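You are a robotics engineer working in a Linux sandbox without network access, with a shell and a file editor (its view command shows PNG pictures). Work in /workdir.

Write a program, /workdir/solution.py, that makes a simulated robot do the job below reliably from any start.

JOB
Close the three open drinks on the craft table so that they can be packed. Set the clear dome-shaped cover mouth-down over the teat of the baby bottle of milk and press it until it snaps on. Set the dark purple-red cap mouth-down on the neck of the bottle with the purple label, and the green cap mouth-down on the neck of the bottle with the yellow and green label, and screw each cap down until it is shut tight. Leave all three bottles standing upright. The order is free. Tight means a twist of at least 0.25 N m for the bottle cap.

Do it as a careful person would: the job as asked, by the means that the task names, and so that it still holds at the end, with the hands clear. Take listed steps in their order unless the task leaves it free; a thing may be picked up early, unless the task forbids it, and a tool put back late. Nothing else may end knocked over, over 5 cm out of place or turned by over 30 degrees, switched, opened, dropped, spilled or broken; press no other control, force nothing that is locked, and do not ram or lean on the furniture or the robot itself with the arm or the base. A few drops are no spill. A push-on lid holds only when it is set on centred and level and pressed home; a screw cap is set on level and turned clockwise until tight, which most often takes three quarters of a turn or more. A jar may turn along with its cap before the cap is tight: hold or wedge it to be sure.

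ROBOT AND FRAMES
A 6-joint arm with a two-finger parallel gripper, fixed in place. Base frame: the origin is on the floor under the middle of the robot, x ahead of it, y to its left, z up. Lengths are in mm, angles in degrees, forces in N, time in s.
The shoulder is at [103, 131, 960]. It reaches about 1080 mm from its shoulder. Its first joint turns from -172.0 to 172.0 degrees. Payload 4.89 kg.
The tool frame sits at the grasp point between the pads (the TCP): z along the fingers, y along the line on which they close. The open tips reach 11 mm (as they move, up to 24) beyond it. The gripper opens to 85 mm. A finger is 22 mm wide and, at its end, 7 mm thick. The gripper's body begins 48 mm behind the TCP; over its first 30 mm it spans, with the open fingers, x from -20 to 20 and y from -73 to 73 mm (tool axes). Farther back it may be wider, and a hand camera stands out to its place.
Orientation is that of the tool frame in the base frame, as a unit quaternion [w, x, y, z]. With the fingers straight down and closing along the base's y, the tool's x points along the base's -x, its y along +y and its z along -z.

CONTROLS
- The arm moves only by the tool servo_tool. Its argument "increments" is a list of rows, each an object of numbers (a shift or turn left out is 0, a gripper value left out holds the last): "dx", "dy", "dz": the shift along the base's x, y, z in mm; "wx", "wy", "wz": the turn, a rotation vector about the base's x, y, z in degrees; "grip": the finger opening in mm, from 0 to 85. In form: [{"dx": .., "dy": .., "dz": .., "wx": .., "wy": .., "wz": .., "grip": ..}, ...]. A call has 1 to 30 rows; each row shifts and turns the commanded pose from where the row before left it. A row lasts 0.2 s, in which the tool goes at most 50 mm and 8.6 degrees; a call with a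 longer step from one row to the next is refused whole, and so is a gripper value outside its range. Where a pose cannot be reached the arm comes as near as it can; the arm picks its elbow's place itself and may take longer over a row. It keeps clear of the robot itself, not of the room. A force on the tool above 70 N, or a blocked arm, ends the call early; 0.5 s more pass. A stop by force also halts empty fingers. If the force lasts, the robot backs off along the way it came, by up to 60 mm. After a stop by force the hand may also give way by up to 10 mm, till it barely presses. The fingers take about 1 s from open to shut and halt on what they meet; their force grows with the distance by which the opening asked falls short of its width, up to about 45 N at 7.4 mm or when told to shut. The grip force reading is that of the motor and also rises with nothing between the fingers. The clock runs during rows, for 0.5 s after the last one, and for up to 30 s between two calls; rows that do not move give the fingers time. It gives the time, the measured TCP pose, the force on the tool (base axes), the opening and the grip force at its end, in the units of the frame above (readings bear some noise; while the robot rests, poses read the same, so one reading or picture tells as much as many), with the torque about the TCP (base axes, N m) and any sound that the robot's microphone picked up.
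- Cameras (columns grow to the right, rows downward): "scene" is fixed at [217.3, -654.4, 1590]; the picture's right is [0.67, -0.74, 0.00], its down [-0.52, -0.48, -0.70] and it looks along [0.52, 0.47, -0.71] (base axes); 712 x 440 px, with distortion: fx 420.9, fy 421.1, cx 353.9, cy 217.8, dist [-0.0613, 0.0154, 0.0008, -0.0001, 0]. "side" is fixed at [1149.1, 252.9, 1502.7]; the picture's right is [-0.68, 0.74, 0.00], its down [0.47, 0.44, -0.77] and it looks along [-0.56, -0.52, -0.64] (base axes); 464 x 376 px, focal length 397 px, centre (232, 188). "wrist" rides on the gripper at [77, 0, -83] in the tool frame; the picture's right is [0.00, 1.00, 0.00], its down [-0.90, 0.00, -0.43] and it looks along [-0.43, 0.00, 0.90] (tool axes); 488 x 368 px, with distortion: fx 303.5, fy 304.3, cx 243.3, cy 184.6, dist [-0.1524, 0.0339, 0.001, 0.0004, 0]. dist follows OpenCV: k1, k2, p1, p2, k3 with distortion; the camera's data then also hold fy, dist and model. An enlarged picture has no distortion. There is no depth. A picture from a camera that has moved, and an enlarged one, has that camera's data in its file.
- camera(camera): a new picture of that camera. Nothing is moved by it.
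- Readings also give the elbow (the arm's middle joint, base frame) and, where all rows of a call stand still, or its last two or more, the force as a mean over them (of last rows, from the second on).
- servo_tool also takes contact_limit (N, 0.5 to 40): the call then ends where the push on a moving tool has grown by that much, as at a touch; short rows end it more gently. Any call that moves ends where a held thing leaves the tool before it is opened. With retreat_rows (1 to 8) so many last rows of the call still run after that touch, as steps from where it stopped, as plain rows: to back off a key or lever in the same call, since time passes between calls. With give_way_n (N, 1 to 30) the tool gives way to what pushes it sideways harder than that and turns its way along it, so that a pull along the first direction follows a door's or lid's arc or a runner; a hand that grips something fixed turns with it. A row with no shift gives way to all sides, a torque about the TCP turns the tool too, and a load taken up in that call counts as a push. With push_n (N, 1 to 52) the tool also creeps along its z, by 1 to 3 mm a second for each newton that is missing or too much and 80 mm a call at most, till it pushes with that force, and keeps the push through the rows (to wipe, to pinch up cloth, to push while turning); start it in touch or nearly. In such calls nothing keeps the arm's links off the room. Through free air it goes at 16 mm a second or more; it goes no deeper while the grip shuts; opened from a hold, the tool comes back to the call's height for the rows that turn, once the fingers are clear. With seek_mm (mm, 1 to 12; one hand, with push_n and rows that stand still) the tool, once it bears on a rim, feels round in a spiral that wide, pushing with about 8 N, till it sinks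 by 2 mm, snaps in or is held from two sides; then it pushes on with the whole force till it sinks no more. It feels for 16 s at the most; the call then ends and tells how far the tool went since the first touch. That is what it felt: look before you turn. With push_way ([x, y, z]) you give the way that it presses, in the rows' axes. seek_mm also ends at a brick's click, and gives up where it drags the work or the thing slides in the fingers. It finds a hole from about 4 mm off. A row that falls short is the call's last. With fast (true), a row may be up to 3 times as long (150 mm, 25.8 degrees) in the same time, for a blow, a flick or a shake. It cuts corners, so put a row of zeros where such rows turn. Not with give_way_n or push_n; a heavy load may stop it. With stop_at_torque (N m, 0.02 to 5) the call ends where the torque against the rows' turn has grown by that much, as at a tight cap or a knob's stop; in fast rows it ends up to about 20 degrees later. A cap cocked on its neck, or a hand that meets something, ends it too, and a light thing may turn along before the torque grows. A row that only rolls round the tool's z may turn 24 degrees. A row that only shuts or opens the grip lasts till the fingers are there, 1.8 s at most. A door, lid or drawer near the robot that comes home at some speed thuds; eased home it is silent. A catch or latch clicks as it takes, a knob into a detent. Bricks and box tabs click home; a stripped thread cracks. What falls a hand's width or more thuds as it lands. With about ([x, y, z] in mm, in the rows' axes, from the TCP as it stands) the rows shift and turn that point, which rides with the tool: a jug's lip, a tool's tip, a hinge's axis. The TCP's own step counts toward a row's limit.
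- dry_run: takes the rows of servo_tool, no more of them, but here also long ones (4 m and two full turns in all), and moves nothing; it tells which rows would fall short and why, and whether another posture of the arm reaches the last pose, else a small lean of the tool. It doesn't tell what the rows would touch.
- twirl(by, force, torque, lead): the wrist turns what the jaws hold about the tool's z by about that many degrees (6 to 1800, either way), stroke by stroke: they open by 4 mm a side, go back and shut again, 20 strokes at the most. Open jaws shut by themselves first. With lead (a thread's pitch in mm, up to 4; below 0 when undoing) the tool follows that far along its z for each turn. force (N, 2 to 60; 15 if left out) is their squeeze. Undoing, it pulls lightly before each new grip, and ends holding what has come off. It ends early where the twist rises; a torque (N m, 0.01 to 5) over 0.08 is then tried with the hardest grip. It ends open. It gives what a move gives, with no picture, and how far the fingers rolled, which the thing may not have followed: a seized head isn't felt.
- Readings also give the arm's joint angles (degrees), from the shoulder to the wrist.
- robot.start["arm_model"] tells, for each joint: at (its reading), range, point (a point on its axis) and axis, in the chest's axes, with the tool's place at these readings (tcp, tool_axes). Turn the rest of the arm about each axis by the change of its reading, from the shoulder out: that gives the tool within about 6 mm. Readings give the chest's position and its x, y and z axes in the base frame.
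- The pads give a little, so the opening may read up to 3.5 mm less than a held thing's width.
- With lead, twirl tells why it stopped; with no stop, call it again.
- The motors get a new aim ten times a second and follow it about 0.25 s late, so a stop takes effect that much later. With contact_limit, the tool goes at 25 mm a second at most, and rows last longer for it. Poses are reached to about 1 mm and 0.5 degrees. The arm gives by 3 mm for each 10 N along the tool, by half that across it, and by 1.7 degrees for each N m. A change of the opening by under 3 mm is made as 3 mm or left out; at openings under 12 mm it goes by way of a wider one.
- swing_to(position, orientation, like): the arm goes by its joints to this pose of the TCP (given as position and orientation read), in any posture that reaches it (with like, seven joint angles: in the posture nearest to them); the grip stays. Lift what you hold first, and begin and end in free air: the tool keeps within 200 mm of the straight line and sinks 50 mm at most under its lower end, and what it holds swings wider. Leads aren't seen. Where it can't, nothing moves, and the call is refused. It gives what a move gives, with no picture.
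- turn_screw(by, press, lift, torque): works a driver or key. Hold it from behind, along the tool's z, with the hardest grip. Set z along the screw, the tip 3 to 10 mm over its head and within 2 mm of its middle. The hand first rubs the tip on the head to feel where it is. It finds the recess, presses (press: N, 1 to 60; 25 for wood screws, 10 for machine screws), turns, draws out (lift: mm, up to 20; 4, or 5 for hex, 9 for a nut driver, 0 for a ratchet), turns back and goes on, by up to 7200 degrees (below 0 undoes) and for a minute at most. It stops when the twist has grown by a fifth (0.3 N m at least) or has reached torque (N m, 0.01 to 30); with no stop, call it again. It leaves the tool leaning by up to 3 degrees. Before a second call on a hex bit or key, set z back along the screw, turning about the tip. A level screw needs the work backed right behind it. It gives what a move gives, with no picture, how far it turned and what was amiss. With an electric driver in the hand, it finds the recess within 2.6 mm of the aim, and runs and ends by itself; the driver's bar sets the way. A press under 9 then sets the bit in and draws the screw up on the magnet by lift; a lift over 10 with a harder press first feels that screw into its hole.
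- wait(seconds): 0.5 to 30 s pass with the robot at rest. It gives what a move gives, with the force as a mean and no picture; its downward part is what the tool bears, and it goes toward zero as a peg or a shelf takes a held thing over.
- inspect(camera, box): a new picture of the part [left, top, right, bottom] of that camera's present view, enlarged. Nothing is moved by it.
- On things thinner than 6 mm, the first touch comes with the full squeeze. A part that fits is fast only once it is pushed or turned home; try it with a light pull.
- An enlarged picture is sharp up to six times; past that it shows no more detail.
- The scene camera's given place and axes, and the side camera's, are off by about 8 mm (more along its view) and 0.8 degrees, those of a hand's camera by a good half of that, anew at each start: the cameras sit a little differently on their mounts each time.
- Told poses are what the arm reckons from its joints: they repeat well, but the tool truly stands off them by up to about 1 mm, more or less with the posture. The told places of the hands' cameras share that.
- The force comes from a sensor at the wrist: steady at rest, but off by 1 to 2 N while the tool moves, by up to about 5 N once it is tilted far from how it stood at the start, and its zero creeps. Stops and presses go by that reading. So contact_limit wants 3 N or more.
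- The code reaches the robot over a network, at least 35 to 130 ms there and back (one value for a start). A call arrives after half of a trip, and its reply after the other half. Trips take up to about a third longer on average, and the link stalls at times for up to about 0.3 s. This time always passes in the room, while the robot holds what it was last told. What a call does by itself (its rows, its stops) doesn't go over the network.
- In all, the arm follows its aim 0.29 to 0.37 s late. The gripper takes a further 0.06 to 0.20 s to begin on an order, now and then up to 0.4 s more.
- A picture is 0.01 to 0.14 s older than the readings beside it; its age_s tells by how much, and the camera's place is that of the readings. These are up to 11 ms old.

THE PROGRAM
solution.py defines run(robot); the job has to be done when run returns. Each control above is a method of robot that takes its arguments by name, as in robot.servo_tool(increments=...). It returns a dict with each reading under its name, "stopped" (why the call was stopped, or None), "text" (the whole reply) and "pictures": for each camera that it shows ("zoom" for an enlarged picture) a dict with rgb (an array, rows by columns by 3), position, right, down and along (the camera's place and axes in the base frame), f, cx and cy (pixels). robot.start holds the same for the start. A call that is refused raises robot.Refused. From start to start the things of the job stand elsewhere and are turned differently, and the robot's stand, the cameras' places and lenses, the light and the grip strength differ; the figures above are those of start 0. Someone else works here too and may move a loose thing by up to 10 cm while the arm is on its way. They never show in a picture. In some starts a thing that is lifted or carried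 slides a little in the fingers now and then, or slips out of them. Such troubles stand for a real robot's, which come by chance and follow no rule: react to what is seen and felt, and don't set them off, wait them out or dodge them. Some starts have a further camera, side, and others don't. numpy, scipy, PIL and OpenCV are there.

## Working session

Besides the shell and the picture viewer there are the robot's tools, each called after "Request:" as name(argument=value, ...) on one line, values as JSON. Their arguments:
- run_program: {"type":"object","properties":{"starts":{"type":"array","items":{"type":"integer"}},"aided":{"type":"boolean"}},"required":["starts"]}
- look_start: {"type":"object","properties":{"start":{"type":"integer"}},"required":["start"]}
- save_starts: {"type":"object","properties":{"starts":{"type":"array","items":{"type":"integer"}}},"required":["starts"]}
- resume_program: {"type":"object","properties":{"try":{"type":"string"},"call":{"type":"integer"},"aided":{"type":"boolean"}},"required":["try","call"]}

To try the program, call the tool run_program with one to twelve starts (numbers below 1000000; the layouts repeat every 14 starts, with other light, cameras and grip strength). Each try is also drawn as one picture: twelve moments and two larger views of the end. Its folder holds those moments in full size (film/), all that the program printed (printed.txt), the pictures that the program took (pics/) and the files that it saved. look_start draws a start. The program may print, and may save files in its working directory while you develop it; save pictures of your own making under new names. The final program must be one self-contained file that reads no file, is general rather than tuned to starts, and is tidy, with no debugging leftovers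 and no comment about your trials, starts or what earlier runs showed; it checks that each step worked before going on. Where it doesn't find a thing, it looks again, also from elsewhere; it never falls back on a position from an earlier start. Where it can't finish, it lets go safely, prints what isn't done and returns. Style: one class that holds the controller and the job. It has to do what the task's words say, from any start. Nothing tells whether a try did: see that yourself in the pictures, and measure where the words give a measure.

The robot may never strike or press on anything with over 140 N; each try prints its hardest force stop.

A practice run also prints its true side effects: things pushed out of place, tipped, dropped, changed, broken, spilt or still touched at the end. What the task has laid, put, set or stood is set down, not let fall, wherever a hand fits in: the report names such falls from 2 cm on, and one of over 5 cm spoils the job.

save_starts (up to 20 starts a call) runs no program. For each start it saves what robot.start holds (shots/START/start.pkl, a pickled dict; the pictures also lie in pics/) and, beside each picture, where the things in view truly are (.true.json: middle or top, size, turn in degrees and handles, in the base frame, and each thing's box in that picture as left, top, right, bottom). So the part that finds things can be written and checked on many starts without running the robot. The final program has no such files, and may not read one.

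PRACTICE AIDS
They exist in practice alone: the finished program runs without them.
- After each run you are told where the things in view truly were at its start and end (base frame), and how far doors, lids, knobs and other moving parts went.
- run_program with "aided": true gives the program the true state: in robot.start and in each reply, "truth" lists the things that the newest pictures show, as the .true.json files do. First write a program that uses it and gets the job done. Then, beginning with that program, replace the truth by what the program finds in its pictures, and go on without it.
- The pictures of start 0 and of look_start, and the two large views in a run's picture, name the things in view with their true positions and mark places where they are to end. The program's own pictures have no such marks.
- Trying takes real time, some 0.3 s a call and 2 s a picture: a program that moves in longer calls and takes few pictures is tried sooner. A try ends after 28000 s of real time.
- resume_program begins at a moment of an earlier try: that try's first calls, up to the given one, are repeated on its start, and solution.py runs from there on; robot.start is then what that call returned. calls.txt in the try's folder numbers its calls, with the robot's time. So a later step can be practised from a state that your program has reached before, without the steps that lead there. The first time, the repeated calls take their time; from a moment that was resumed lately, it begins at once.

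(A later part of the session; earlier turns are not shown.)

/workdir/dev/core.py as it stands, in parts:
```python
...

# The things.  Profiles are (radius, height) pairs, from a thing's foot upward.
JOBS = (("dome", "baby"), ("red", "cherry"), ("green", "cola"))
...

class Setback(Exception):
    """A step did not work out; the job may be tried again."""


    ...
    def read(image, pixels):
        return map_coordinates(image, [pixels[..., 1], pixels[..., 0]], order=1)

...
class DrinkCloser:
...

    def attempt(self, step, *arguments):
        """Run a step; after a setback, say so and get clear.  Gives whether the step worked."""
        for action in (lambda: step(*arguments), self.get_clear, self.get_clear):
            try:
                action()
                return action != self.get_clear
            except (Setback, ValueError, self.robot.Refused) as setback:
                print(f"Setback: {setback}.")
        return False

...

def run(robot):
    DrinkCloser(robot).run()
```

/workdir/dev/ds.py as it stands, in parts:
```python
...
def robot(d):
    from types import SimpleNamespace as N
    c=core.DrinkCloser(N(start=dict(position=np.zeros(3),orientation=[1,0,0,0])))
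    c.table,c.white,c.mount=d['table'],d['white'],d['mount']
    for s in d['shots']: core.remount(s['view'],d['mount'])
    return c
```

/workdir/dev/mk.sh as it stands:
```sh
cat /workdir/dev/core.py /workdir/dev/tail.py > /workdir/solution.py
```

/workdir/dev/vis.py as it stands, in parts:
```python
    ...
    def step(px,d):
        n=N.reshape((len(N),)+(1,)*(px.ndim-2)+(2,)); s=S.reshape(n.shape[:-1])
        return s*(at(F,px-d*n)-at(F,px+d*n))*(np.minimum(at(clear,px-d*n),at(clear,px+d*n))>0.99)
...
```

```bash
cd /workdir && python - <<'E'
p='dev/core.py'; s=open(p).read()
def rep(a,b):
    global s
    assert s.count(a)==1,(s.count(a),a)
    s=s.replace(a,b)
def between(a,b,new):
    global s
    i=s.index(a); j=s.index(b,i); s=s[:i]+new+s[j:]
between('''    def attempt(self''','''def run(robot)''','''    def succeeds(self, step, *arguments):
        try:
            step(*arguments)
        except (Setback, ValueError, self.robot.Refused) as setback:
            print(f"Setback: {setback}.")
            return False
        return True

    def attempt(self, step, *arguments):
        """Run a step, and get clear if it does not work out.  Gives whether it worked."""
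        if self.succeeds(step, *arguments):
            return True
        if not self.succeeds(self.get_clear):
            self.succeeds(self.get_clear)
        return False

    def run(self):
        if self.attempt(self.survey) or self.attempt(self.survey):
            for name, bottle in JOBS * ROUNDS:
                for _ in range(ATTEMPTS):
                    if name not in self.done and not self.held:
                        self.dismissed.clear()
                        self.attempt(self.close, name, bottle)
        for name, bottle in JOBS:
            self.dismissed.clear()
            if name in self.done and not self.attempt(self.locate, bottle):
                print(f"Not done: the {TITLES[bottle]} is closed but is not seen to stand upright.")
            if name not in self.done:
                print(f"Not done: the {TITLES[name]} is not fast on the {TITLES[bottle]}.")
        self.attempt(self.get_clear)


''')
between('''# The things.''','''class Setback''','''# The job.
JOBS = (("dome", "baby"), ("red", "cherry"), ("green", "cola"))
COVERS, BOTTLES = zip(*JOBS)
CAP_OF = {bottle: cap for cap, bottle in JOBS[1:]}
TITLES = {"dome": "clear cover", "red": "purple-red cap", "green": "green cap",
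          "baby": "baby bottle", "cherry": "bottle with the purple label",
          "cola": "bottle with the yellow and green label"}
TRAVEL_HEIGHT = 265.0
LEANS = (0, 8, 16, 24, 32, 40)
TIGHT, TWIST_AIM = 0.29, 0.34
HOLD_DOWN = 61.0
ROUNDS, ATTEMPTS, MAX_RETAKES = 4, 5, 3

# The things.  Profiles are (radius, height) pairs, and heights count from a thing's foot.
#   edges    outlines to fit: profile, sign of the contrast, and the arc's middle and half width,
#            counted from the side on which the foot shows
#   spot     the heights at which it shows as a disc, the disc's radius, and where the cloth round it begins
#   bulk     the cylinders that the arm keeps clear of
#   mark     the height that the camera aims at
# Of a cover:
#   rests    the tilts at which it can lie on the table, each with the height of its middle
#   width, opening, pad_gap    its width, the fingers' opening for it, and the fingertips' height when gripping it
#   sure, blur    the share of its outline that has to show in the fingers, and the least slide that counts
# Of a bottle:
#   rim, seat, shut    the height of a cover's foot when it lands off the middle, sits loosely, and is home
CAP = ((15.65, 0.5), (15.6, 15.8), (15.1, 16.8))
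DOME = ((23.3, 0.3), (22.1, 16.1), (16.8, 32.1), (9.0, 37.5), (2.0, 39.0))
RING = ((28.9, 118.6), (29.2, 136.7), (23.5, 147.0))
NECK_EDGES = ((((16.6, 193.5), (16.6, 195.0)), 1, 0, 70),
              (((12.6, 194.5),), -1, 0, 60),
              (((12.9, 212.0),), -1, 180, 80))
SODA_CAP = SimpleNamespace(
    edges=((CAP, 1, 0, 180),), spot=((9,), 13, 25), bulk=((16, 17),), mark=8,
    rests=((0, 8.4), (90, 15.6)), width=31.2, opening=48, pad_gap=3.5, sure=0.7, blur=(1.1, 0, 1.6))
TEAT_COVER = SimpleNamespace(
    edges=((DOME, 1, 0, 180),), spot=((14,), 18, 33), bulk=((24, 39),), mark=15,
    rests=((0, 19.5), (99, 18), (120, 20), (142, 20), (180, 19.5)),
    width=46.5, opening=62, pad_gap=5.0, sure=0.45, blur=(3.0, 0, 2.6))
SODA_BOTTLE = SimpleNamespace(
    edges=NECK_EDGES, spot=((25, 60, 95), 27, 42), bulk=((32, 160), (25, 185), (17, 217)), mark=195,
    rim=212.0, seat=202.0, shut=198.0)
BABY_BOTTLE = SimpleNamespace(
    edges=((RING, 1, 0, 150),), spot=((140,), 24, 38), bulk=((30, 147), (24, 186)), mark=140,
    rim=154.0, seat=148.0, shut=146.5)
THINGS = {"dome": TEAT_COVER, "red": SODA_CAP, "green": SODA_CAP,
          "baby": BABY_BOTTLE, "cherry": SODA_BOTTLE, "cola": SODA_BOTTLE}


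''')
open(p,'w').write(s)
E
cat > dev/final.py <<'E'
import ast
src=open('/workdir/dev/core.py').read(); lines=src.splitlines(True); drop=set()
for n in ast.walk(ast.parse(src)):
    if isinstance(n,ast.Expr) and isinstance(n.value,ast.Call) and getattr(n.value.func,'attr','')=='note':
        drop|=set(range(n.lineno,n.end_lineno+1))
    if isinstance(n,ast.FunctionDef) and n.name=='note':
        drop|=set(range(n.lineno,n.end_lineno+2))
out=''.join(l for i,l in enumerate(lines,1) if i not in drop)
ast.parse(out); open('/workdir/solution.py','w').write(out)
E
python dev/final.py; wc solution.py; awk 'length>116{print FILENAME": "FNR": "length}' solution.py; grep -n "note(\|print(\|open(\|pickle\|truth" solution.py; python -m pyflakes solution.py 2>&1 | head; python - <<'E'
import ast,re
s=open('/workdir/solution.py').read(); t=ast.parse(s)
names=[n.name for n in ast.walk(t) if isinstance(n,(ast.FunctionDef,ast.ClassDef))]+[x.id for n in t.body if isinstance(n,ast.Assign) for tt in n.targets for x in ast.walk(tt) if isinstance(x,ast.Name)]
print([n for n in names if len(re.findall(r'\b'+n+r'\b',s))<2])
for f in ast.walk(t):
    if isinstance(f,ast.FunctionDef):
        st={x.id for x in ast.walk(f) if isinstance(x,ast.Name) and isinstance(x.ctx,ast.Store)}|{a.arg for a in f.args.args}
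        ld={x.id for x in ast.walk(f) if isinstance(x,ast.Name) and isinstance(x.ctx,ast.Load)}
        if st-ld-{'_','self'}: print(f.name,st-ld)
print([a for a in set(re.findall(r'self\.(\w+) =',s)) if len(re.findall(r'self\.'+a+r'\b',s))<2])
E
```

```text
 1287  7405 63010 solution.py
1224:                print(f"The {TITLES[name]} is tight: {twist:.2f} N m.")
1258:            print(f"Setback: {setback}.")
1280:                print(f"Not done: the {TITLES[bottle]} is closed but is not seen to stand upright.")
1282:                print(f"Not done: the {TITLES[name]} is not fast on the {TITLES[bottle]}.")
python3.13: No module named pyflakes
['__init__']
[]
```

```bash
cd /workdir && sed -n '/^class DrinkCloser/,/def clearance/p' solution.py | head -130; sed -n '/    def sweep/,/    def locate_neighbours/p' solution.py; sed -n '/    def set_on/,/    def stroke/p' solution.py
```

```text
class DrinkCloser:
    def __init__(self, robot):
        self.robot = robot
        self.state = robot.start
        self.bias = np.zeros(3)
        self.aim = self.pose()
        self.mount = np.zeros(6)
        self.white = (0.0, 0.0)
        self.table = 750.0
        self.work_centre = None
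        self.places = {}
        self.free_spots = []
        self.dismissed = []
        self.whole_view = None
        self.held = None
        self.astray = set()
        self.retakes = dict.fromkeys(COVERS, 0)
        self.seated = set()
        self.done = set()

    # ------------------------------------------------------------ moving

    def pose(self):
        return (self.state["position"] + self.bias,
                Rotation.from_quat(np.roll(self.state["orientation"], -1)))

    def send(self, rows, **options):
        """Run rows and keep track of the commanded pose.  Gives the reason of a stop, or None."""
        self.state = self.robot.servo_tool(increments=rows, **options)
        if self.held and self.held.name == "dome" and "snap" in str(self.state.get("heard")):
            self.seated.add("dome")
            self.done.add("dome")
        position, rotation = self.aim
        for row in rows:
            position = position + [row.get(key, 0) for key in ("dx", "dy", "dz")]
            rotation = Rotation.from_rotvec([row.get(key, 0) for key in ("wx", "wy", "wz")],
                                            degrees=True) * rotation
        loose = self.state["stopped"] or "push_n" in options
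        self.aim = self.pose() if loose else (position, rotation)
        return self.state["stopped"]

    def path(self, position, yaw, lean, step):
        """The poses of a straight run, which rolls the way that keeps the wrist within its range."""
        start, rotation = self.aim
        start_yaw, start_lean = yaw_and_lean(rotation)
        start_yaw = bearing(start) + wrap(start_yaw - bearing(start))
        yaw = bearing(position) + wrap(yaw - bearing(position))
        count = int(max(np.linalg.norm(position - start) / step,
                        np.hypot(yaw - start_yaw, lean - start_lean) / 7.5)) + 1
        return [(start + share * (position - start),
                 orient(start_yaw + share * (yaw - start_yaw), start_lean + share * (lean - start_lean)))
                for share in np.arange(1, count + 1) / count]

    def glide(self, position, yaw, lean, step, **options):
        """One straight run to a pose.  Gives the reason of a stop, or None."""
        rows, (place, rotation) = [], self.aim
        for shifted, turned in self.path(position, yaw, lean, step):
            turn = (turned * rotation.inv()).as_rotvec(degrees=True)
            turn *= min(1, 8.5 / max(np.linalg.norm(turn), 1e-9))
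            rows.append(dict(zip(("dx", "dy", "dz", "wx", "wy", "wz"), map(float, np.r_[shifted - place, turn]))))
            place, rotation = shifted, Rotation.from_rotvec(turn, degrees=True) * rotation
        rows += [{}, {}]
        for first in range(0, len(rows), 30):
            stopped = self.send(rows[first:first + 30], **options)
            if stopped:
                return stopped
        return None

    def move(self, position, yaw, lean, step=40, **options):
        """Go to a pose through free air, and make sure that the tool and what it holds got there."""
        for _ in range(3):
            stopped = self.glide(position, yaw, lean, step, **options)
            self.check_hold()
            if stopped and "force" in stopped:
                raise Setback("the hand met something on its way")
            now, rotation = self.pose()
            if (np.linalg.norm(now - position) < 1.6
                    and (rotation * orient(yaw, lean).inv()).magnitude() < np.radians(1.2)):
                return
            self.aim = now, rotation
        raise Setback("the arm does not reach the pose it needs")

    def trim(self, position, tolerance=0.3):
        """Take out the last tenths of a millimetre sideways."""
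        for _ in range(4):
            dx, dy = (position - self.pose()[0])[:2]
            if np.hypot(dx, dy) < tolerance:
                return
            self.send([{"dx": float(dx), "dy": float(dy)}, {}])

    def rise(self):
        position, rotation = self.aim
        if position[2] < self.table + TRAVEL_HEIGHT - 2:
            self.move(at_height(position, self.table + TRAVEL_HEIGHT), *yaw_and_lean(rotation), step=25)

    def travel(self, position, yaw, lean):
        """Go up, across above the bottles and down to a pose; nearer the robot where the reach runs out."""
        self.rise()
        above = at_height(position, max(position[2], self.table + TRAVEL_HEIGHT))
        if not all(arm_line(*pose) for pose in self.path(above, yaw, lean, 40)):
            self.move(*drawn_in(self.aim[0], *yaw_and_lean(self.aim[1])))
            self.move(*drawn_in(above, yaw, lean))
        self.move(above, yaw, lean)
        if above[2] - position[2] > 1:
            self.move(position, yaw, lean, step=10, contact_limit=8)

    def grip(self, opening):
        self.send([{"grip": float(opening)}])
        self.send([{}, {}])

    def feel(self, count=4):
        """The force and the torque on the tool, as a mean over some readings."""
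        readings = []
        for _ in range(count):
            self.send([{}, {}])
            readings.append(np.r_[self.state.get("mean force", self.state["ft_force"]), self.state["torque"]])
        return np.mean(readings, 0)

    def push(self, force, rows, **options):
        return self.send(rows, push_n=force, push_way=[0, 0, -1], **options)

    def ease(self):
        self.push(1.5, [{}] * 8)

    # ------------------------------------------------------------ planning

    def clearance(self, position, rotation, hand, ignore):
    def sweep(self, turns, radius, roll):
        """Pictures from high up, at turns of the arm away from the middle of the work."""
        x, y = self.work_centre - SHOULDER[:2]
        middle = np.degrees(np.arctan2(y, x))
        return [view for turn in turns
                for view in self.look_from(SHOULDER + radius * heading(middle + turn), [(450, roll)])]

    def overview(self):
        """Pictures of all the table in reach, looking along an arc over it one way and then the other."""
        turns = range(-45, 46, 18)
        return self.sweep(turns, 720, 100) + self.sweep(turns[::-1], 720, -80)

    def find_all(self, views):
        self.places.clear()
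        for name in BOTTLES + COVERS:
            self.find(name, views, self.work_centre, 700)

    def survey(self):
        """Calibrate the wrist camera on the cloth and find the things."""
        centre = self.work_centre = self.table_in_reach()
        views = self.sweep((33, 11, -11, -33), 590, 13)
        self.table = table_height(views, centre)
        views += self.look_from(centre, ((290, -140, 0), (380, -95, -25), (290, -50, 0), (310, 0, 15),
                                         (290, 40, 0), (380, 85, -25), (290, 130, 0)))
        self.mount, self.table = calibrate(views, centre, self.table)
        self.bias = self.bias + reading_bias(views)
        self.aim = self.pose()
        self.white = np.median([np.median(np.dstack(colours(view)[:2])[view.clear], 0) for view in views], 0)
        self.find_all(views)
        self.work_centre = np.mean(list(self.places.values()) or [centre], 0)
        self.find_all(views + self.overview())
        self.free_spots = [self.places[name] for name in COVERS if name in self.places]

    def search(self, name):
        """Look for a thing round where it last was, and then all over the table."""
        last = self.places.pop(name, None)
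        if last is not None:
            views = [self.look() for roll in (-110, 0, 110) if self.face(last, 120, 400, roll)]
            if views and self.find(name, views, last, 240):
                return
        views = self.overview() + self.sweep((-44, -22, 0, 22, 44), 590, 13)
        if not self.find(name, views, self.work_centre, 700):
            raise Setback(f"the {TITLES[name]} is not to be found")

    def measure(self, name, span=12):
        """Take a thing's place from its outline in a new picture; False if it is not there."""
        foot, cap = at_height(self.places[name], self.table), CAP_OF.get(name)
        view = self.look(foot + THINGS[name].mark * UP, 40 + span)
        if cap in self.seated:
            cap_foot, quality = fit_outline(view, cap, foot + THINGS[name].shut * UP, self.white, span)
            if quality > 0.5:
                self.places[name] = cap_foot[:2]
                return True
        foot, quality = fit_outline(view, name, foot, self.white, span)
        if quality < (0.75 if cap in self.seated else 0.5 if name in BOTTLES else 0.62):
            return False
        if name in CAP_OF.values() and mouth_evidence(view, name, foot, np.eye(3), self.white) < -0.1:
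            return False
        if cap in self.seated:
            self.lose(cap, foot)
        self.places[name] = foot[:2]
        return True

    def locate(self, bottle, roll=0):
        """Go over a bottle and measure where its top is.  Gives the yaw of that look."""
        misses = []
        for _ in range(6):
            if bottle not in self.places:
                self.search(bottle)
            place = self.places[bottle]
            mark = at_height(place, self.table + THINGS[bottle].mark)
            stance = self.stance(mark, lambda lean: [0, 0, 95 + lean / 2], self.state["width"], LEANS, roll)
            if stance:
                self.travel(stance.position, stance.yaw, stance.lean)
            if stance and self.measure(bottle, span=20):
                if np.linalg.norm(self.places[bottle] - place) < 12:
                    return stance.yaw
                continue
            if sum(np.linalg.norm(place - miss) < 30 for miss in misses) > 1:
                self.dismissed.append((bottle, place))
            misses.append(place)
            roll = wrap(roll + 120)
            self.search(bottle)
        raise Setback(f"the top of the {TITLES[bottle]} does not show clearly")

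    def locate_neighbours(self, name):
    def set_on(self, bottle):
        """Lower the held cover onto its bottle, feeling for the middle if it lands on the rim."""
        name, lean, shape = self.held.name, self.held.lean, THINGS[bottle]
        depth = shape.rim - shape.seat
        for _ in range(3):
            yaw = self.locate(bottle, roll=0 if name == "dome" else 160)
            seat = at_height(self.places[bottle], self.table + shape.seat)
            stance = self.stance(seat, lambda _: self.held.offset, THINGS[name].opening, [lean],
                                 wrap(yaw - bearing(seat)), [bottle])
            if stance is None:
                raise Setback(f"there is no room for the hand at the {TITLES[bottle]}")
            yaw = stance.yaw
            self.move(at_height(stance.position, max(self.aim[0][2], stance.position[2] + 45)), yaw, lean)
            self.track_held()
            for _ in range(4):
                above = seat + (depth + 3) * UP - orient(yaw, lean).apply(self.held.offset)
                self.move(above, yaw, lean, step=4, contact_limit=4)
                self.trim(above)
                zero = self.feel()
                touched = self.glide(self.aim[0] - (depth + 13) * UP, yaw, lean, 1.5, contact_limit=3)
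                self.check_hold()
                if touched and self.sits(bottle):
                    return
                if not touched or name == "dome":
                    break
                landed = self.held_point()
                seat = at_height(landed + self.way_off_rim(zero), seat[2])
                if self.sits(bottle):
                    return
                self.move(self.pose()[0] + 4 * UP, yaw, lean, step=4)
        raise Setback(f"the {TITLES[name]} does not go onto the {TITLES[bottle]}")

    def sits(self, bottle):
        """Whether the held cover, which bears on its bottle, has gone down over the rim."""
        seat = self.table + THINGS[bottle].seat
        if bottle in CAP_OF or abs(self.held_point()[2] - seat) > 4:
            self.track_held()
        return self.held_point()[2] < seat + 6

    def way_off_rim(self, zero):
        """Press lightly; the cover bears on the side toward which it has to move."""
        self.push(9, [{}] * 6)
        fx, fy, fz, tx, ty, _ = self.feel() - zero
        arm = self.held_point() - self.pose()[0]
        self.ease()
        bearing_point = np.array([arm[2] * fx - 1000 * ty, 1000 * tx + arm[2] * fy, 0]) / max(fz, 1)
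        way = bearing_point - at_height(arm, 0)
        return way / max(np.linalg.norm(way), 1e-6)

    def press_home(self):
        """Press the seated dome till it snaps."""
        for force in (12, 20, 28, 36, 44):
            self.push(force, [{}] * 7)
            if "dome" in self.done:
                break
        self.ease()
        if "dome" not in self.done:
            raise Setback("the clear cover does not snap on")
        self.let_go()

    def stroke(self, foot, name):
```

```bash
cd /workdir; wc -l solution.py; python -m py_compile solution.py && echo ok; ls; sed -n 1,120p solution.py
```

```text
1287 solution.py
ok
__pycache__
dev
pics
runs
shots
solution.py
start0
"""Close a baby bottle and two soda bottles with one arm and its wrist camera.

Lengths are in mm, angles in degrees, forces in N and twists in N m.  A tool orientation is
a `yaw`, the heading of the wrist camera's view, and a `lean` of the fingers toward that heading.
"""
import itertools
from types import SimpleNamespace

import cv2
import numpy as np
from scipy.ndimage import map_coordinates
from scipy.optimize import least_squares
from scipy.spatial.transform import Rotation

UP = np.array([0.0, 0.0, 1.0])

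# The arm.
SHOULDER = np.array([60.0, 0.0, 960.0])
UPPER_ARM, FOREARM, SIDE_OFFSET, WRIST_LINK, HAND_LINK = 425.0, 392.0, 134.0, 100.0, 242.0
MAX_STRETCH = 808.0
MAX_ROLL = 168.0
EASY_REACH = 600.0
SEARCH_RADIUS = 1020.0

# The job.
JOBS = (("dome", "baby"), ("red", "cherry"), ("green", "cola"))
COVERS, BOTTLES = zip(*JOBS)
CAP_OF = {bottle: cap for cap, bottle in JOBS[1:]}
TITLES = {"dome": "clear cover", "red": "purple-red cap", "green": "green cap",
          "baby": "baby bottle", "cherry": "bottle with the purple label",
          "cola": "bottle with the yellow and green label"}
TRAVEL_HEIGHT = 265.0
LEANS = (0, 8, 16, 24, 32, 40)
TIGHT, TWIST_AIM = 0.29, 0.34
HOLD_DOWN = 61.0
ROUNDS, ATTEMPTS, MAX_RETAKES = 4, 5, 3

# The things.  Profiles are (radius, height) pairs, and heights count from a thing's foot.
#   edges    outlines to fit: profile, sign of the contrast, and the arc's middle and half width,
#            counted from the side on which the foot shows
#   spot     the heights at which it shows as a disc, the disc's radius, and where the cloth round it begins
#   bulk     the cylinders that the arm keeps clear of
#   mark     the height that the camera aims at
# Of a cover:
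#   rests    the tilts at which it can lie on the table, each with the height of its middle
#   width, opening, pad_gap    its width, the fingers' opening for it, and the fingertips' height when gripping it
#   sure, blur    the share of its outline that has to show in the fingers, and the least slide that counts
# Of a bottle:
#   rim, seat, shut    the height of a cover's foot when it lands off the middle, sits loosely, and is home
CAP = ((15.65, 0.5), (15.6, 15.8), (15.1, 16.8))
DOME = ((23.3, 0.3), (22.1, 16.1), (16.8, 32.1), (9.0, 37.5), (2.0, 39.0))
RING = ((28.9, 118.6), (29.2, 136.7), (23.5, 147.0))
NECK_EDGES = ((((16.6, 193.5), (16.6, 195.0)), 1, 0, 70),
              (((12.6, 194.5),), -1, 0, 60),
              (((12.9, 212.0),), -1, 180, 80))
SODA_CAP = SimpleNamespace(
    edges=((CAP, 1, 0, 180),), spot=((9,), 13, 25), bulk=((16, 17),), mark=8,
    rests=((0, 8.4), (90, 15.6)), width=31.2, opening=48, pad_gap=3.5, sure=0.7, blur=(1.1, 0, 1.6))
TEAT_COVER = SimpleNamespace(
    edges=((DOME, 1, 0, 180),), spot=((14,), 18, 33), bulk=((24, 39),), mark=15,
    rests=((0, 19.5), (99, 18), (120, 20), (142, 20), (180, 19.5)),
    width=46.5, opening=62, pad_gap=5.0, sure=0.45, blur=(3.0, 0, 2.6))
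SODA_BOTTLE = SimpleNamespace(
    edges=NECK_EDGES, spot=((25, 60, 95), 27, 42), bulk=((32, 160), (25, 185), (17, 217)), mark=195,
    rim=212.0, seat=202.0, shut=198.0)
BABY_BOTTLE = SimpleNamespace(
    edges=((RING, 1, 0, 150),), spot=((140,), 24, 38), bulk=((30, 147), (24, 186)), mark=140,
    rim=154.0, seat=148.0, shut=146.5)
THINGS = {"dome": TEAT_COVER, "red": SODA_CAP, "green": SODA_CAP,
          "baby": BABY_BOTTLE, "cherry": SODA_BOTTLE, "cola": SODA_BOTTLE}


class Setback(Exception):
    """A step did not work out; the job may be tried again."""


# ---------------------------------------------------------------- geometry

def orient(yaw, lean=0.0):
    return Rotation.from_euler("ZY", [yaw, 180 - lean], degrees=True)


def yaw_and_lean(rotation):
    _, side, fingers = rotation.as_matrix().T
    yaw = np.arctan2(-side[0], side[1])
    ahead = np.array([np.cos(yaw), np.sin(yaw), 0.0])
    return np.degrees(yaw), np.degrees(np.arctan2(fingers @ ahead, -fingers[2]))


def heading(yaw):
    return np.array([np.cos(np.radians(yaw)), np.sin(np.radians(yaw)), 0.0])


def bearing(point):
    """Heading of the arm's plane when the wrist stands over the point."""
    x, y = np.asarray(point)[:2] - SHOULDER[:2]
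    return np.degrees(np.arctan2(y, x) - np.arcsin(SIDE_OFFSET / max(np.hypot(x, y), SIDE_OFFSET)))


def wrap(angle):
    return (angle + 180) % 360 - 180


def arm_line(position, rotation):
    """Corners of the arm from the gripper's body to the elbow, or None if out of reach."""
    back, _, fingers = rotation.as_matrix().T
    wrist = position - HAND_LINK * fingers
    ahead, side = heading(bearing(wrist)), heading(bearing(wrist) + 90)
    inward = np.cross(side, fingers)
    inward /= np.linalg.norm(inward)
    roll = np.degrees(np.arctan2(np.cross(inward, back) @ fingers, inward @ back))
    knuckle = wrist + WRIST_LINK * inward
    end = knuckle - SIDE_OFFSET * side
    stretch = np.linalg.norm(end - SHOULDER)
    if not 300 < stretch < MAX_STRETCH or abs(roll) > MAX_ROLL:
        return None
    rise = np.arcsin((end[2] - SHOULDER[2]) / stretch) + np.arccos(
        (UPPER_ARM ** 2 + stretch ** 2 - FOREARM ** 2) / (2 * UPPER_ARM * stretch))
    elbow = SHOULDER + UPPER_ARM * (np.cos(rise) * ahead + np.sin(rise) * UP)
    return [position - 125 * fingers, wrist, knuckle + 15 * inward, end - 15 * side, elbow]
```

Request:
run_program(starts=[200,201,202,203,204,205,206,207,208,209,210,211])

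```text
start 200: the program ran to its end; ended at 570 s after 375 calls; force stops 0; side effects: none; picture: runs/038_start200/film.png
truly, at the start (base frame, mm): teat ring middle [812.0, -8.0, 898.0], turned 161.0 degrees; cherry soda bottle middle [658.0, -278.0, 856.0], turned 10.0 degrees; cola bottle middle [636.0, -494.0, 856.0], turned -96.0 degrees; baby bottle middle [812.0, -8.0, 817.0], turned 161.0 degrees
truly, at the end (base frame, mm): teat ring middle [812.0, -8.0, 898.0], turned 160.0 degrees; cherry soda bottle middle [656.0, -278.0, 856.0], turned -44.0 degrees; cola bottle middle [635.0, -495.0, 856.0], turned -143.0 degrees; bottle cap middle [635.0, -495.0, 956.0], turned 10.0 degrees; bottle cap middle [656.0, -278.0, 957.0], turned 5.0 degrees; frosted water bottle middle [793.0, -804.0, 861.0], turned -23.0 degrees
truly, parts that move: flip spout turns from 0 (shut) to 108 (open) degrees: 108 at the start, 108 to 108 on the way, 108 at the end; sunglasses right arm turns from 0 (shut) to 76 (open) degrees: -0 at the start, -0 to -0 on the way, -0 at the end
The purple-red cap is tight: 0.34 N m.
The green cap is tight: 0.29 N m.

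start 201: the program ran to its end; ended at 969 s after 521 calls; force stops 0; side effects: none; picture: runs/038_start201/film.png
truly, at the start (base frame, mm): teat ring middle [759.0, -14.0, 898.0], turned -174.0 degrees; cherry soda bottle middle [697.0, -144.0, 856.0], turned -4.0 degrees; cola bottle middle [806.0, -418.0, 856.0], turned -62.0 degrees; bottle cap middle [516.0, -375.0, 758.0], turned -45.0 degrees
truly, at the end (base frame, mm): teat ring middle [761.0, -14.0, 898.0], turned -175.0 degrees; cherry soda bottle middle [695.0, -145.0, 856.0], turned -65.0 degrees; cola bottle middle [806.0, -418.0, 856.0], turned -109.0 degrees; bottle cap middle [806.0, -418.0, 956.0], turned -16.0 degrees; bottle cap middle [695.0, -145.0, 957.0], turned 33.0 degrees; flip-spout lid middle [901.0, -757.0, 971.0], turned -23.0 degrees; teat cover middle [761.0, -14.0, 916.0], turned -36.0 degrees; frosted water bottle middle [899.0, -768.0, 861.0], turned -23.0 degrees
truly, parts that move: speckled pencil box lid turns from 0 (shut) to 115 (open) degrees: -0 at the start, -0 to -0 on the way, -0 at the end
Setback: the purple-red cap no longer sits right in the fingers.
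Setback: the purple-red cap slipped out of the fingers.
The purple-red cap is tight: 0.42 N m.
Setback: the green cap slipped out of the fingers.
The green cap is tight: 0.38 N m.

start 202: the program ran to its end; ended at 708 s after 440 calls; force stops 0; side effects: none; picture: runs/038_start202/film.png
truly, at the start (base frame, mm): teat ring middle [943.0, -59.0, 898.0], turned 127.0 degrees; cherry soda bottle middle [688.0, -214.0, 856.0], turned -178.0 degrees; cola bottle middle [615.0, -459.0, 856.0], turned 152.0 degrees
truly, at the end (base frame, mm): teat ring middle [944.0, -60.0, 898.0], turned 127.0 degrees; cherry soda bottle middle [685.0, -213.0, 856.0], turned 130.0 degrees; cola bottle middle [614.0, -458.0, 856.0], turned 107.0 degrees; bottle cap middle [614.0, -458.0, 956.0], turned 2.0 degrees; bottle cap middle [685.0, -213.0, 957.0], turned 39.0 degrees
truly, parts that move: sunglasses right arm turns from 0 (shut) to 76 (open) degrees: -0 at the start, -0 to -0 on the way, -0 at the end
Setback: the clear cover no longer sits right in the fingers.
The purple-red cap is tight: 0.38 N m.
The green cap is tight: 0.35 N m.

start 203: the program ran to its end; ended at 584 s after 369 calls; force stops 0; side effects: none; picture: runs/038_start203/film.png
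truly, at the start (base frame, mm): teat ring middle [926.0, -142.0, 898.0], turned 18.0 degrees; cherry soda bottle middle [687.0, -288.0, 856.0], turned -136.0 degrees; cola bottle middle [449.0, -506.0, 856.0], turned 46.0 degrees; bottle cap middle [481.0, -410.0, 758.0], turned -45.0 degrees; bottle cap middle [622.0, -268.0, 758.0], turned -45.0 degrees
truly, at the end (base frame, mm): teat ring middle [926.0, -142.0, 898.0], turned 18.0 degrees; cherry soda bottle middle [682.0, -286.0, 856.0], turned 163.0 degrees; cola bottle middle [447.0, -504.0, 856.0], turned 23.0 degrees; bottle cap middle [447.0, -504.0, 956.0], turned 10.0 degrees; bottle cap middle [682.0, -286.0, 957.0], turned -2.0 degrees
truly, parts that move: sunglasses right arm turns from 0 (shut) to 76 (open) degrees: -0 at the start, -0 to -0 on the way, -0 at the end
The purple-red cap is tight: 0.36 N m.
The green cap is tight: 0.37 N m.

start 204: the program ran to its end; ended at 591 s after 390 calls; force stops 0; side effects: none; picture: runs/038_start204/film.png
truly, at the start (base frame, mm): teat ring middle [828.0, -287.0, 898.0], turned -52.0 degrees; cherry soda bottle middle [777.0, -409.0, 856.0], turned 81.0 degrees; cola bottle middle [609.0, -433.0, 856.0], turned 47.0 degrees; bottle cap middle [622.0, -268.0, 758.0], turned -45.0 degrees; teat cover middle [764.0, -127.0, 769.0], turned -45.0 degrees
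truly, at the end (base frame, mm): teat ring middle [828.0, -287.0, 898.0], turned -52.0 degrees; cherry soda bottle middle [776.0, -409.0, 856.0], turned -17.0 degrees; cola bottle middle [607.0, -434.0, 856.0], turned -4.0 degrees; bottle cap middle [607.0, -434.0, 956.0], turned -9.0 degrees; bottle cap middle [776.0, -409.0, 957.0], turned -42.0 degrees; teat cover middle [828.0, -287.0, 916.0], turned -53.0 degrees; baby bottle middle [828.0, -287.0, 817.0], turned -52.0 degrees
The purple-red cap is tight: 0.35 N m.
The green cap is tight: 0.35 N m.

start 205: the program ran to its end; ended at 579 s after 381 calls; force stops 0; side effects: none; picture: runs/038_start205/film.png
truly, at the start (base frame, mm): teat ring middle [709.0, -351.0, 898.0], turned -149.0 degrees; cherry soda bottle middle [653.0, -250.0, 856.0], turned 174.0 degrees; cola bottle middle [502.0, -498.0, 856.0], turned -136.0 degrees; bottle cap middle [445.0, -445.0, 758.0], turned -45.0 degrees
truly, at the end (base frame, mm): teat ring middle [709.0, -351.0, 898.0], turned -149.0 degrees; cherry soda bottle middle [651.0, -251.0, 856.0], turned 116.0 degrees; cola bottle middle [504.0, -497.0, 856.0], turned -150.0 degrees; bottle cap middle [504.0, -497.0, 956.0], turned 26.0 degrees; teat cover middle [709.0, -351.0, 916.0], turned -72.0 degrees; bottle cap middle [651.0, -251.0, 957.0], turned -31.0 degrees; baby bottle middle [709.0, -351.0, 817.0], turned -149.0 degrees
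The purple-red cap is tight: 0.35 N m.
The green cap is tight: 0.35 N m.

start 206: the program ran to its end; ended at 720 s after 459 calls; force stops 0; side effects: none; picture: runs/038_start206/film.png
truly, at the start (base frame, mm): teat ring middle [868.0, -289.0, 898.0], turned -124.0 degrees; cherry soda bottle middle [685.0, -496.0, 856.0], turned -143.0 degrees; cola bottle middle [570.0, -621.0, 856.0], turned -24.0 degrees; bottle cap middle [481.0, -410.0, 758.0], turned -45.0 degrees
truly, at the end (base frame, mm): teat ring middle [868.0, -289.0, 898.0], turned -124.0 degrees; cherry soda bottle middle [682.0, -497.0, 856.0], turned -177.0 degrees; cola bottle middle [570.0, -619.0, 856.0], turned -74.0 degrees; bottle cap middle [570.0, -619.0, 956.0], turned -18.0 degrees; bottle cap middle [682.0, -497.0, 957.0], turned -9.0 degrees; flip-spout lid middle [865.0, -793.0, 971.0], turned -23.0 degrees; flip spout middle [862.0, -824.0, 1002.0], turned to 108.0 degrees (shut 0.0, open 108.0); speckled pencil box lid middle [721.0, -864.0, 773.0], turned to -0.0 degrees (shut 0.0, open 115.0); frosted water bottle middle [863.0, -804.0, 861.0], turned -23.0 degrees; speckled pencil box middle [723.0, -864.0, 761.0], turned -83.0 degrees; yarn bundle middle [794.0, -839.0, 766.0], turned -65.0 degrees
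truly, parts that move: flip spout turns from 0 (shut) to 108 (open) degrees: 108 at the start, 108 to 108 on the way, 108 at the end; speckled pencil box lid turns from 0 (shut) to 115 (open) degrees: -0 at the start, -0 to -0 on the way, -0 at the end
Setback: the purple-red cap slipped out of the fingers.
The purple-red cap is tight: 0.35 N m.
Setback: the green cap slipped out of the fingers.
The green cap is tight: 0.37 N m.

start 207: the program ran to its end; ended at 516 s after 335 calls; force stops 0; side effects: none; picture: runs/038_start207/film.png
truly, at the start (base frame, mm): teat ring middle [733.0, -202.0, 898.0], turned -113.0 degrees; cherry soda bottle middle [511.0, -273.0, 856.0], turned -18.0 degrees; cola bottle middle [527.0, -498.0, 856.0], turned 0.0 degrees; bottle cap middle [481.0, -410.0, 758.0], turned -45.0 degrees
truly, at the end (base frame, mm): teat ring middle [733.0, -202.0, 898.0], turned -113.0 degrees; cherry soda bottle middle [509.0, -274.0, 856.0], turned -66.0 degrees; cola bottle middle [525.0, -497.0, 856.0], turned -14.0 degrees; bottle cap middle [525.0, -497.0, 956.0], turned -2.0 degrees; bottle cap middle [509.0, -274.0, 957.0], turned -6.0 degrees; teat cover middle [733.0, -202.0, 916.0], turned -6.0 degrees; baby bottle middle [733.0, -202.0, 817.0], turned -113.0 degrees
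The purple-red cap is tight: 0.39 N m.
The green cap is tight: 0.35 N m.

start 208: the program ran to its end; ended at 569 s after 387 calls; force stops 0; side effects: none; picture: runs/038_start208/film.png
truly, at the start (base frame, mm): teat ring middle [719.0, -377.0, 898.0], turned -21.0 degrees; cherry soda bottle middle [651.0, -245.0, 856.0], turned 101.0 degrees; cola bottle middle [355.0, -681.0, 856.0], turned -116.0 degrees; bottle cap middle [587.0, -304.0, 758.0], turned -45.0 degrees
truly, at the end (base frame, mm): teat ring middle [719.0, -377.0, 898.0], turned -21.0 degrees; cherry soda bottle middle [651.0, -246.0, 856.0], turned 82.0 degrees; cola bottle middle [355.0, -684.0, 856.0], turned -174.0 degrees; bottle cap middle [355.0, -684.0, 956.0], turned -30.0 degrees
truly, parts that move: speckled pencil box lid turns from 0 (shut) to 115 (open) degrees: -0 at the start, -0 to -0 on the way, -0 at the end
The purple-red cap is tight: 0.38 N m.
The green cap is tight: 0.37 N m.

start 209: the program ran to its end; ended at 564 s after 375 calls; force stops 0; side effects: none; picture: runs/038_start209/film.png
truly, at the start (base frame, mm): teat ring middle [718.0, -134.0, 898.0], turned 143.0 degrees; cherry soda bottle middle [691.0, -374.0, 856.0], turned -72.0 degrees; cola bottle middle [456.0, -628.0, 856.0], turned -73.0 degrees
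truly, at the end (base frame, mm): teat ring middle [719.0, -135.0, 898.0], turned 143.0 degrees; cherry soda bottle middle [690.0, -370.0, 856.0], turned -134.0 degrees; cola bottle middle [456.0, -627.0, 856.0], turned -119.0 degrees; bottle cap middle [456.0, -627.0, 956.0], turned -19.0 degrees; bottle cap middle [690.0, -370.0, 957.0], turned -15.0 degrees; speckled pencil box lid middle [721.0, -793.0, 773.0], turned to -0.0 degrees (shut 0.0, open 115.0); speckled pencil box middle [723.0, -793.0, 761.0], turned -83.0 degrees; flip-spout lid middle [865.0, -722.0, 971.0], turned -23.0 degrees; flip spout middle [862.0, -753.0, 1002.0], turned to 108.0 degrees (shut 0.0, open 108.0)
truly, parts that move: flip spout turns from 0 (shut) to 108 (open) degrees: 108 at the start, 108 to 108 on the way, 108 at the end; speckled pencil box lid turns from 0 (shut) to 115 (open) degrees: -0 at the start, -0 to -0 on the way, -0 at the end
The purple-red cap is tight: 0.34 N m.
The green cap is tight: 0.33 N m.

start 210: the program ran to its end; ended at 576 s after 377 calls; force stops 0; side effects: none; picture: runs/038_start210/film.png
truly, at the start (base frame, mm): teat ring middle [955.0, -64.0, 898.0], turned -115.0 degrees; cherry soda bottle middle [856.0, -280.0, 856.0], turned 19.0 degrees; cola bottle middle [693.0, -490.0, 856.0], turned 36.0 degrees
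truly, at the end (base frame, mm): teat ring middle [956.0, -64.0, 898.0], turned -115.0 degrees; cherry soda bottle middle [853.0, -279.0, 856.0], turned -39.0 degrees; cola bottle middle [692.0, -492.0, 856.0], turned 21.0 degrees; bottle cap middle [692.0, -492.0, 956.0], turned 37.0 degrees; bottle cap middle [853.0, -279.0, 957.0], turned 6.0 degrees; frosted water bottle middle [899.0, -839.0, 861.0], turned -23.0 degrees
truly, parts that move: sunglasses right arm turns from 0 (shut) to 76 (open) degrees: -0 at the start, -0 to -0 on the way, -0 at the end
The purple-red cap is tight: 0.37 N m.
The green cap is tight: 0.36 N m.

start 211: the program ran to its end; ended at 571 s after 374 calls; force stops 0; side effects: none; picture: runs/038_start211/film.png
truly, at the start (base frame, mm): teat ring middle [816.0, -34.0, 898.0], turned -170.0 degrees; cherry soda bottle middle [517.0, -378.0, 856.0], turned -128.0 degrees; cola bottle middle [668.0, -334.0, 856.0], turned -146.0 degrees; bottle cap middle [446.0, -445.0, 758.0], turned -45.0 degrees; bottle cap middle [587.0, -304.0, 758.0], turned -45.0 degrees
truly, at the end (base frame, mm): teat ring middle [816.0, -34.0, 898.0], turned -170.0 degrees; cherry soda bottle middle [515.0, -380.0, 856.0], turned -155.0 degrees; cola bottle middle [667.0, -334.0, 856.0], turned -161.0 degrees; bottle cap middle [667.0, -334.0, 956.0], turned 81.0 degrees; bottle cap middle [515.0, -380.0, 957.0], turned 128.0 degrees; teat cover middle [816.0, -34.0, 916.0], turned -35.0 degrees; baby bottle middle [816.0, -34.0, 817.0], turned -170.0 degrees
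truly, parts that move: sunglasses right arm turns from 0 (shut) to 76 (open) degrees: -0 at the start, -0 to -0 on the way, -0 at the end
The purple-red cap is tight: 0.39 N m.
The green cap is tight: 0.37 N m.
```

```bash
cd /workdir; ls runs/038_start200 runs/038_start200/film; python -c "
from PIL import Image
print(Image.open('runs/038_start200/film.png').size)"; ls runs/038_start200/pics | tail -5; ls dev
```

```text
runs/038_start200:
calls.txt
film
film.png
pics
printed.txt
solution.py

runs/038_start200/film:
00_0s.png
01_19s.png
02_56s.png
03_92s.png
04_123s.png
05_156s.png
06_199s.png
07_247s.png
08_311s.png
09_385s.png
10_474s.png
11_570s.png
(1280, 1000)
412_zoom.png
415_zoom.json
415_zoom.png
417_zoom.json
417_zoom.png
bare.py
base.py
cal.pkl
cen.py
collect.py
cols.py
core.py
core_v019.py
core_v1.py
cov.py
data.py
ds.py
e1.py
e10.py
e2.py
e3.py
e4.py
e5.py
e6.py
e7.py
e8.py
e9.py
ev.py
final.py
fk.py
hand.py
m0.png
m12.png
m16.png
m4.png
m8.png
mk.sh
mont.py
prof.py
r.py
res.py
rings.py
shots.py
show.py
t1.py
t10.py
t2.py
t3.py
t4.py
t5.py
t6.py
t7.py
t8.py
t9.py
tail.py
tcal.py
tfind.py
tfit.py
tprof.py
v.png
vis.py
```

View /workdir/runs/038_start208/film.png

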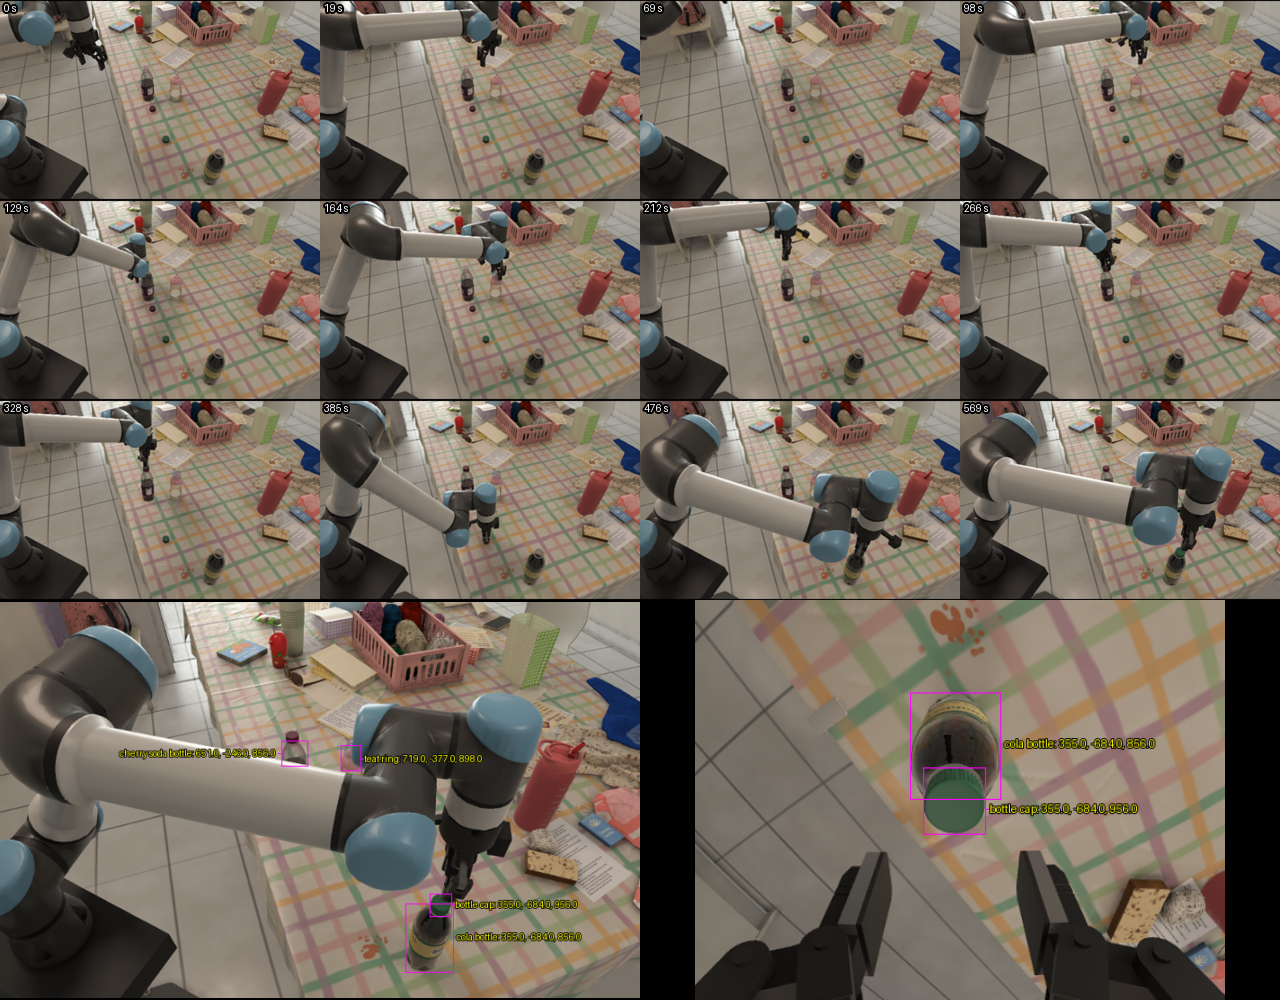

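```bash
cd /workdir; sed -n 60,135p runs/038_start200/calls.txt | cut -c1-200; grep -n "def " solution.py | sed -n 40,120p
```

```text
60 110.5 s inspect
61 113.0 s servo_tool
62 113.1 s inspect
63 114.7 s servo_tool
64 114.8 s inspect
65 116.1 s servo_tool
66 122.8 s servo_tool
67 125.7 s servo_tool
68 127.0 s servo_tool
69 127.1 s inspect
70 128.4 s servo_tool
71 131.5 s servo_tool
72 131.6 s inspect
73 133.6 s servo_tool
74 134.7 s servo_tool
75 137.8 s servo_tool
76 139.9 s servo_tool
77 142.2 s servo_tool
78 142.3 s inspect
79 143.7 s servo_tool
80 143.8 s inspect
81 147.5 s servo_tool
82 148.6 s servo_tool
83 149.7 s servo_tool
84 150.8 s servo_tool
85 151.9 s servo_tool
86 153.0 s servo_tool
87 154.1 s servo_tool
88 155.2 s servo_tool
89 156.3 s servo_tool
90 158.6 s servo_tool
91 160.7 s servo_tool
92 163.0 s servo_tool
93 164.3 s servo_tool
94 165.4 s servo_tool
95 167.3 s servo_tool
96 168.6 s servo_tool
97 169.7 s servo_tool
98 172.4 s servo_tool
99 172.5 s inspect
100 174.0 s servo_tool
101 174.0 s inspect
102 176.5 s servo_tool
103 176.5 s inspect
104 179.4 s servo_tool
105 179.4 s inspect
106 180.8 s servo_tool
107 187.5 s servo_tool
108 190.4 s servo_tool
109 190.5 s inspect
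110 191.9 s servo_tool
111 195.0 s servo_tool
112 195.1 s inspect
113 196.2 s servo_tool
114 197.3 s servo_tool
115 198.6 s servo_tool
116 199.7 s servo_tool
117 202.8 s servo_tool
118 208.6 s servo_tool
119 208.6 s inspect
120 210.1 s servo_tool
121 211.3 s servo_tool
122 211.4 s inspect
123 215.0 s servo_tool
124 216.1 s servo_tool
125 217.2 s servo_tool
126 218.3 s servo_tool
127 219.4 s servo_tool
128 220.4 s servo_tool
129 221.6 s servo_tool
130 222.7 s servo_tool
131 223.8 s servo_tool
132 226.9 s servo_tool
133 226.9 s inspect
134 228.3 s servo_tool
135 229.4 s servo_tool
481:    def __init__(self, robot):
502:    def pose(self):
506:    def send(self, rows, **options):
521:    def path(self, position, yaw, lean, step):
533:    def glide(self, position, yaw, lean, step, **options):
548:    def move(self, position, yaw, lean, step=40, **options):
562:    def trim(self, position, tolerance=0.3):
570:    def rise(self):
575:    def travel(self, position, yaw, lean):
586:    def grip(self, opening):
590:    def feel(self, count=4):
598:    def push(self, force, rows, **options):
601:    def ease(self):
606:    def clearance(self, position, rotation, hand, ignore):
626:    def stance(self, point, offset, opening, leans=LEANS, roll=0, ignore=()):
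646:    def pad_middle(name):
650:    def grasp_offset(self, name):
652:        def offset(lean):
661:    def look(self, point=None, radius=40):
679:    def box_round(self, point, radius):
690:    def past_bottles(self, view):
698:    def find(self, name, views, centre, half):
719:    def hover(self, point, height, roll, lean=0):
729:    def face(self, place, distance, height, roll):
733:    def look_from(self, point, stands):
737:    def table_in_reach(self):
750:    def sweep(self, turns, radius, roll):
757:    def overview(self):
762:    def find_all(self, views):
767:    def survey(self):
783:    def search(self, name):
794:    def measure(self, name, span=12):
813:    def locate(self, bottle, roll=0):
835:    def locate_neighbours(self, name):
840:    def study(self, name):
857:    def lose(self, name, point):
864:    def check_hold(self):
870:    def take(self, name, point):
882:    def held_point(self):
886:    def track_held(self):
903:    def let_go(self):
907:    def pick(self, name, bottle):
946:    def free_stance(self, name, offset, lean):
962:    def put_down(self, lean):
975:    def turn_over(self, name, middle, axis):
1001:    def stand_up(self, name):
1021:    def set_on(self, bottle):
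1053:    def sits(self, bottle):
1060:    def way_off_rim(self, zero):
1070:    def press_home(self):
1081:    def stroke(self, foot, name):
1095:    def sight_capped(self, name, bottle):
1104:    def regrip(self, name, bottle):
1118:    def turn(self, angle, zero, force=None, **options):
1132:    def run_down(self, room, zero):
1143:    def wring(self, zero, force=None):
1152:    def tighten_by_grip(self, zero):
1159:    def draw_nearer(self, bottle):
1176:    def tighten_by_tips(self, name, bottle):
1205:    def screw(self, name, bottle):
1231:    def close(self, name, bottle):
1244:    def get_clear(self):
1254:    def succeeds(self, step, *arguments):
1262:    def attempt(self, step, *arguments):
1270:    def run(self):
1286:def run(robot):
```

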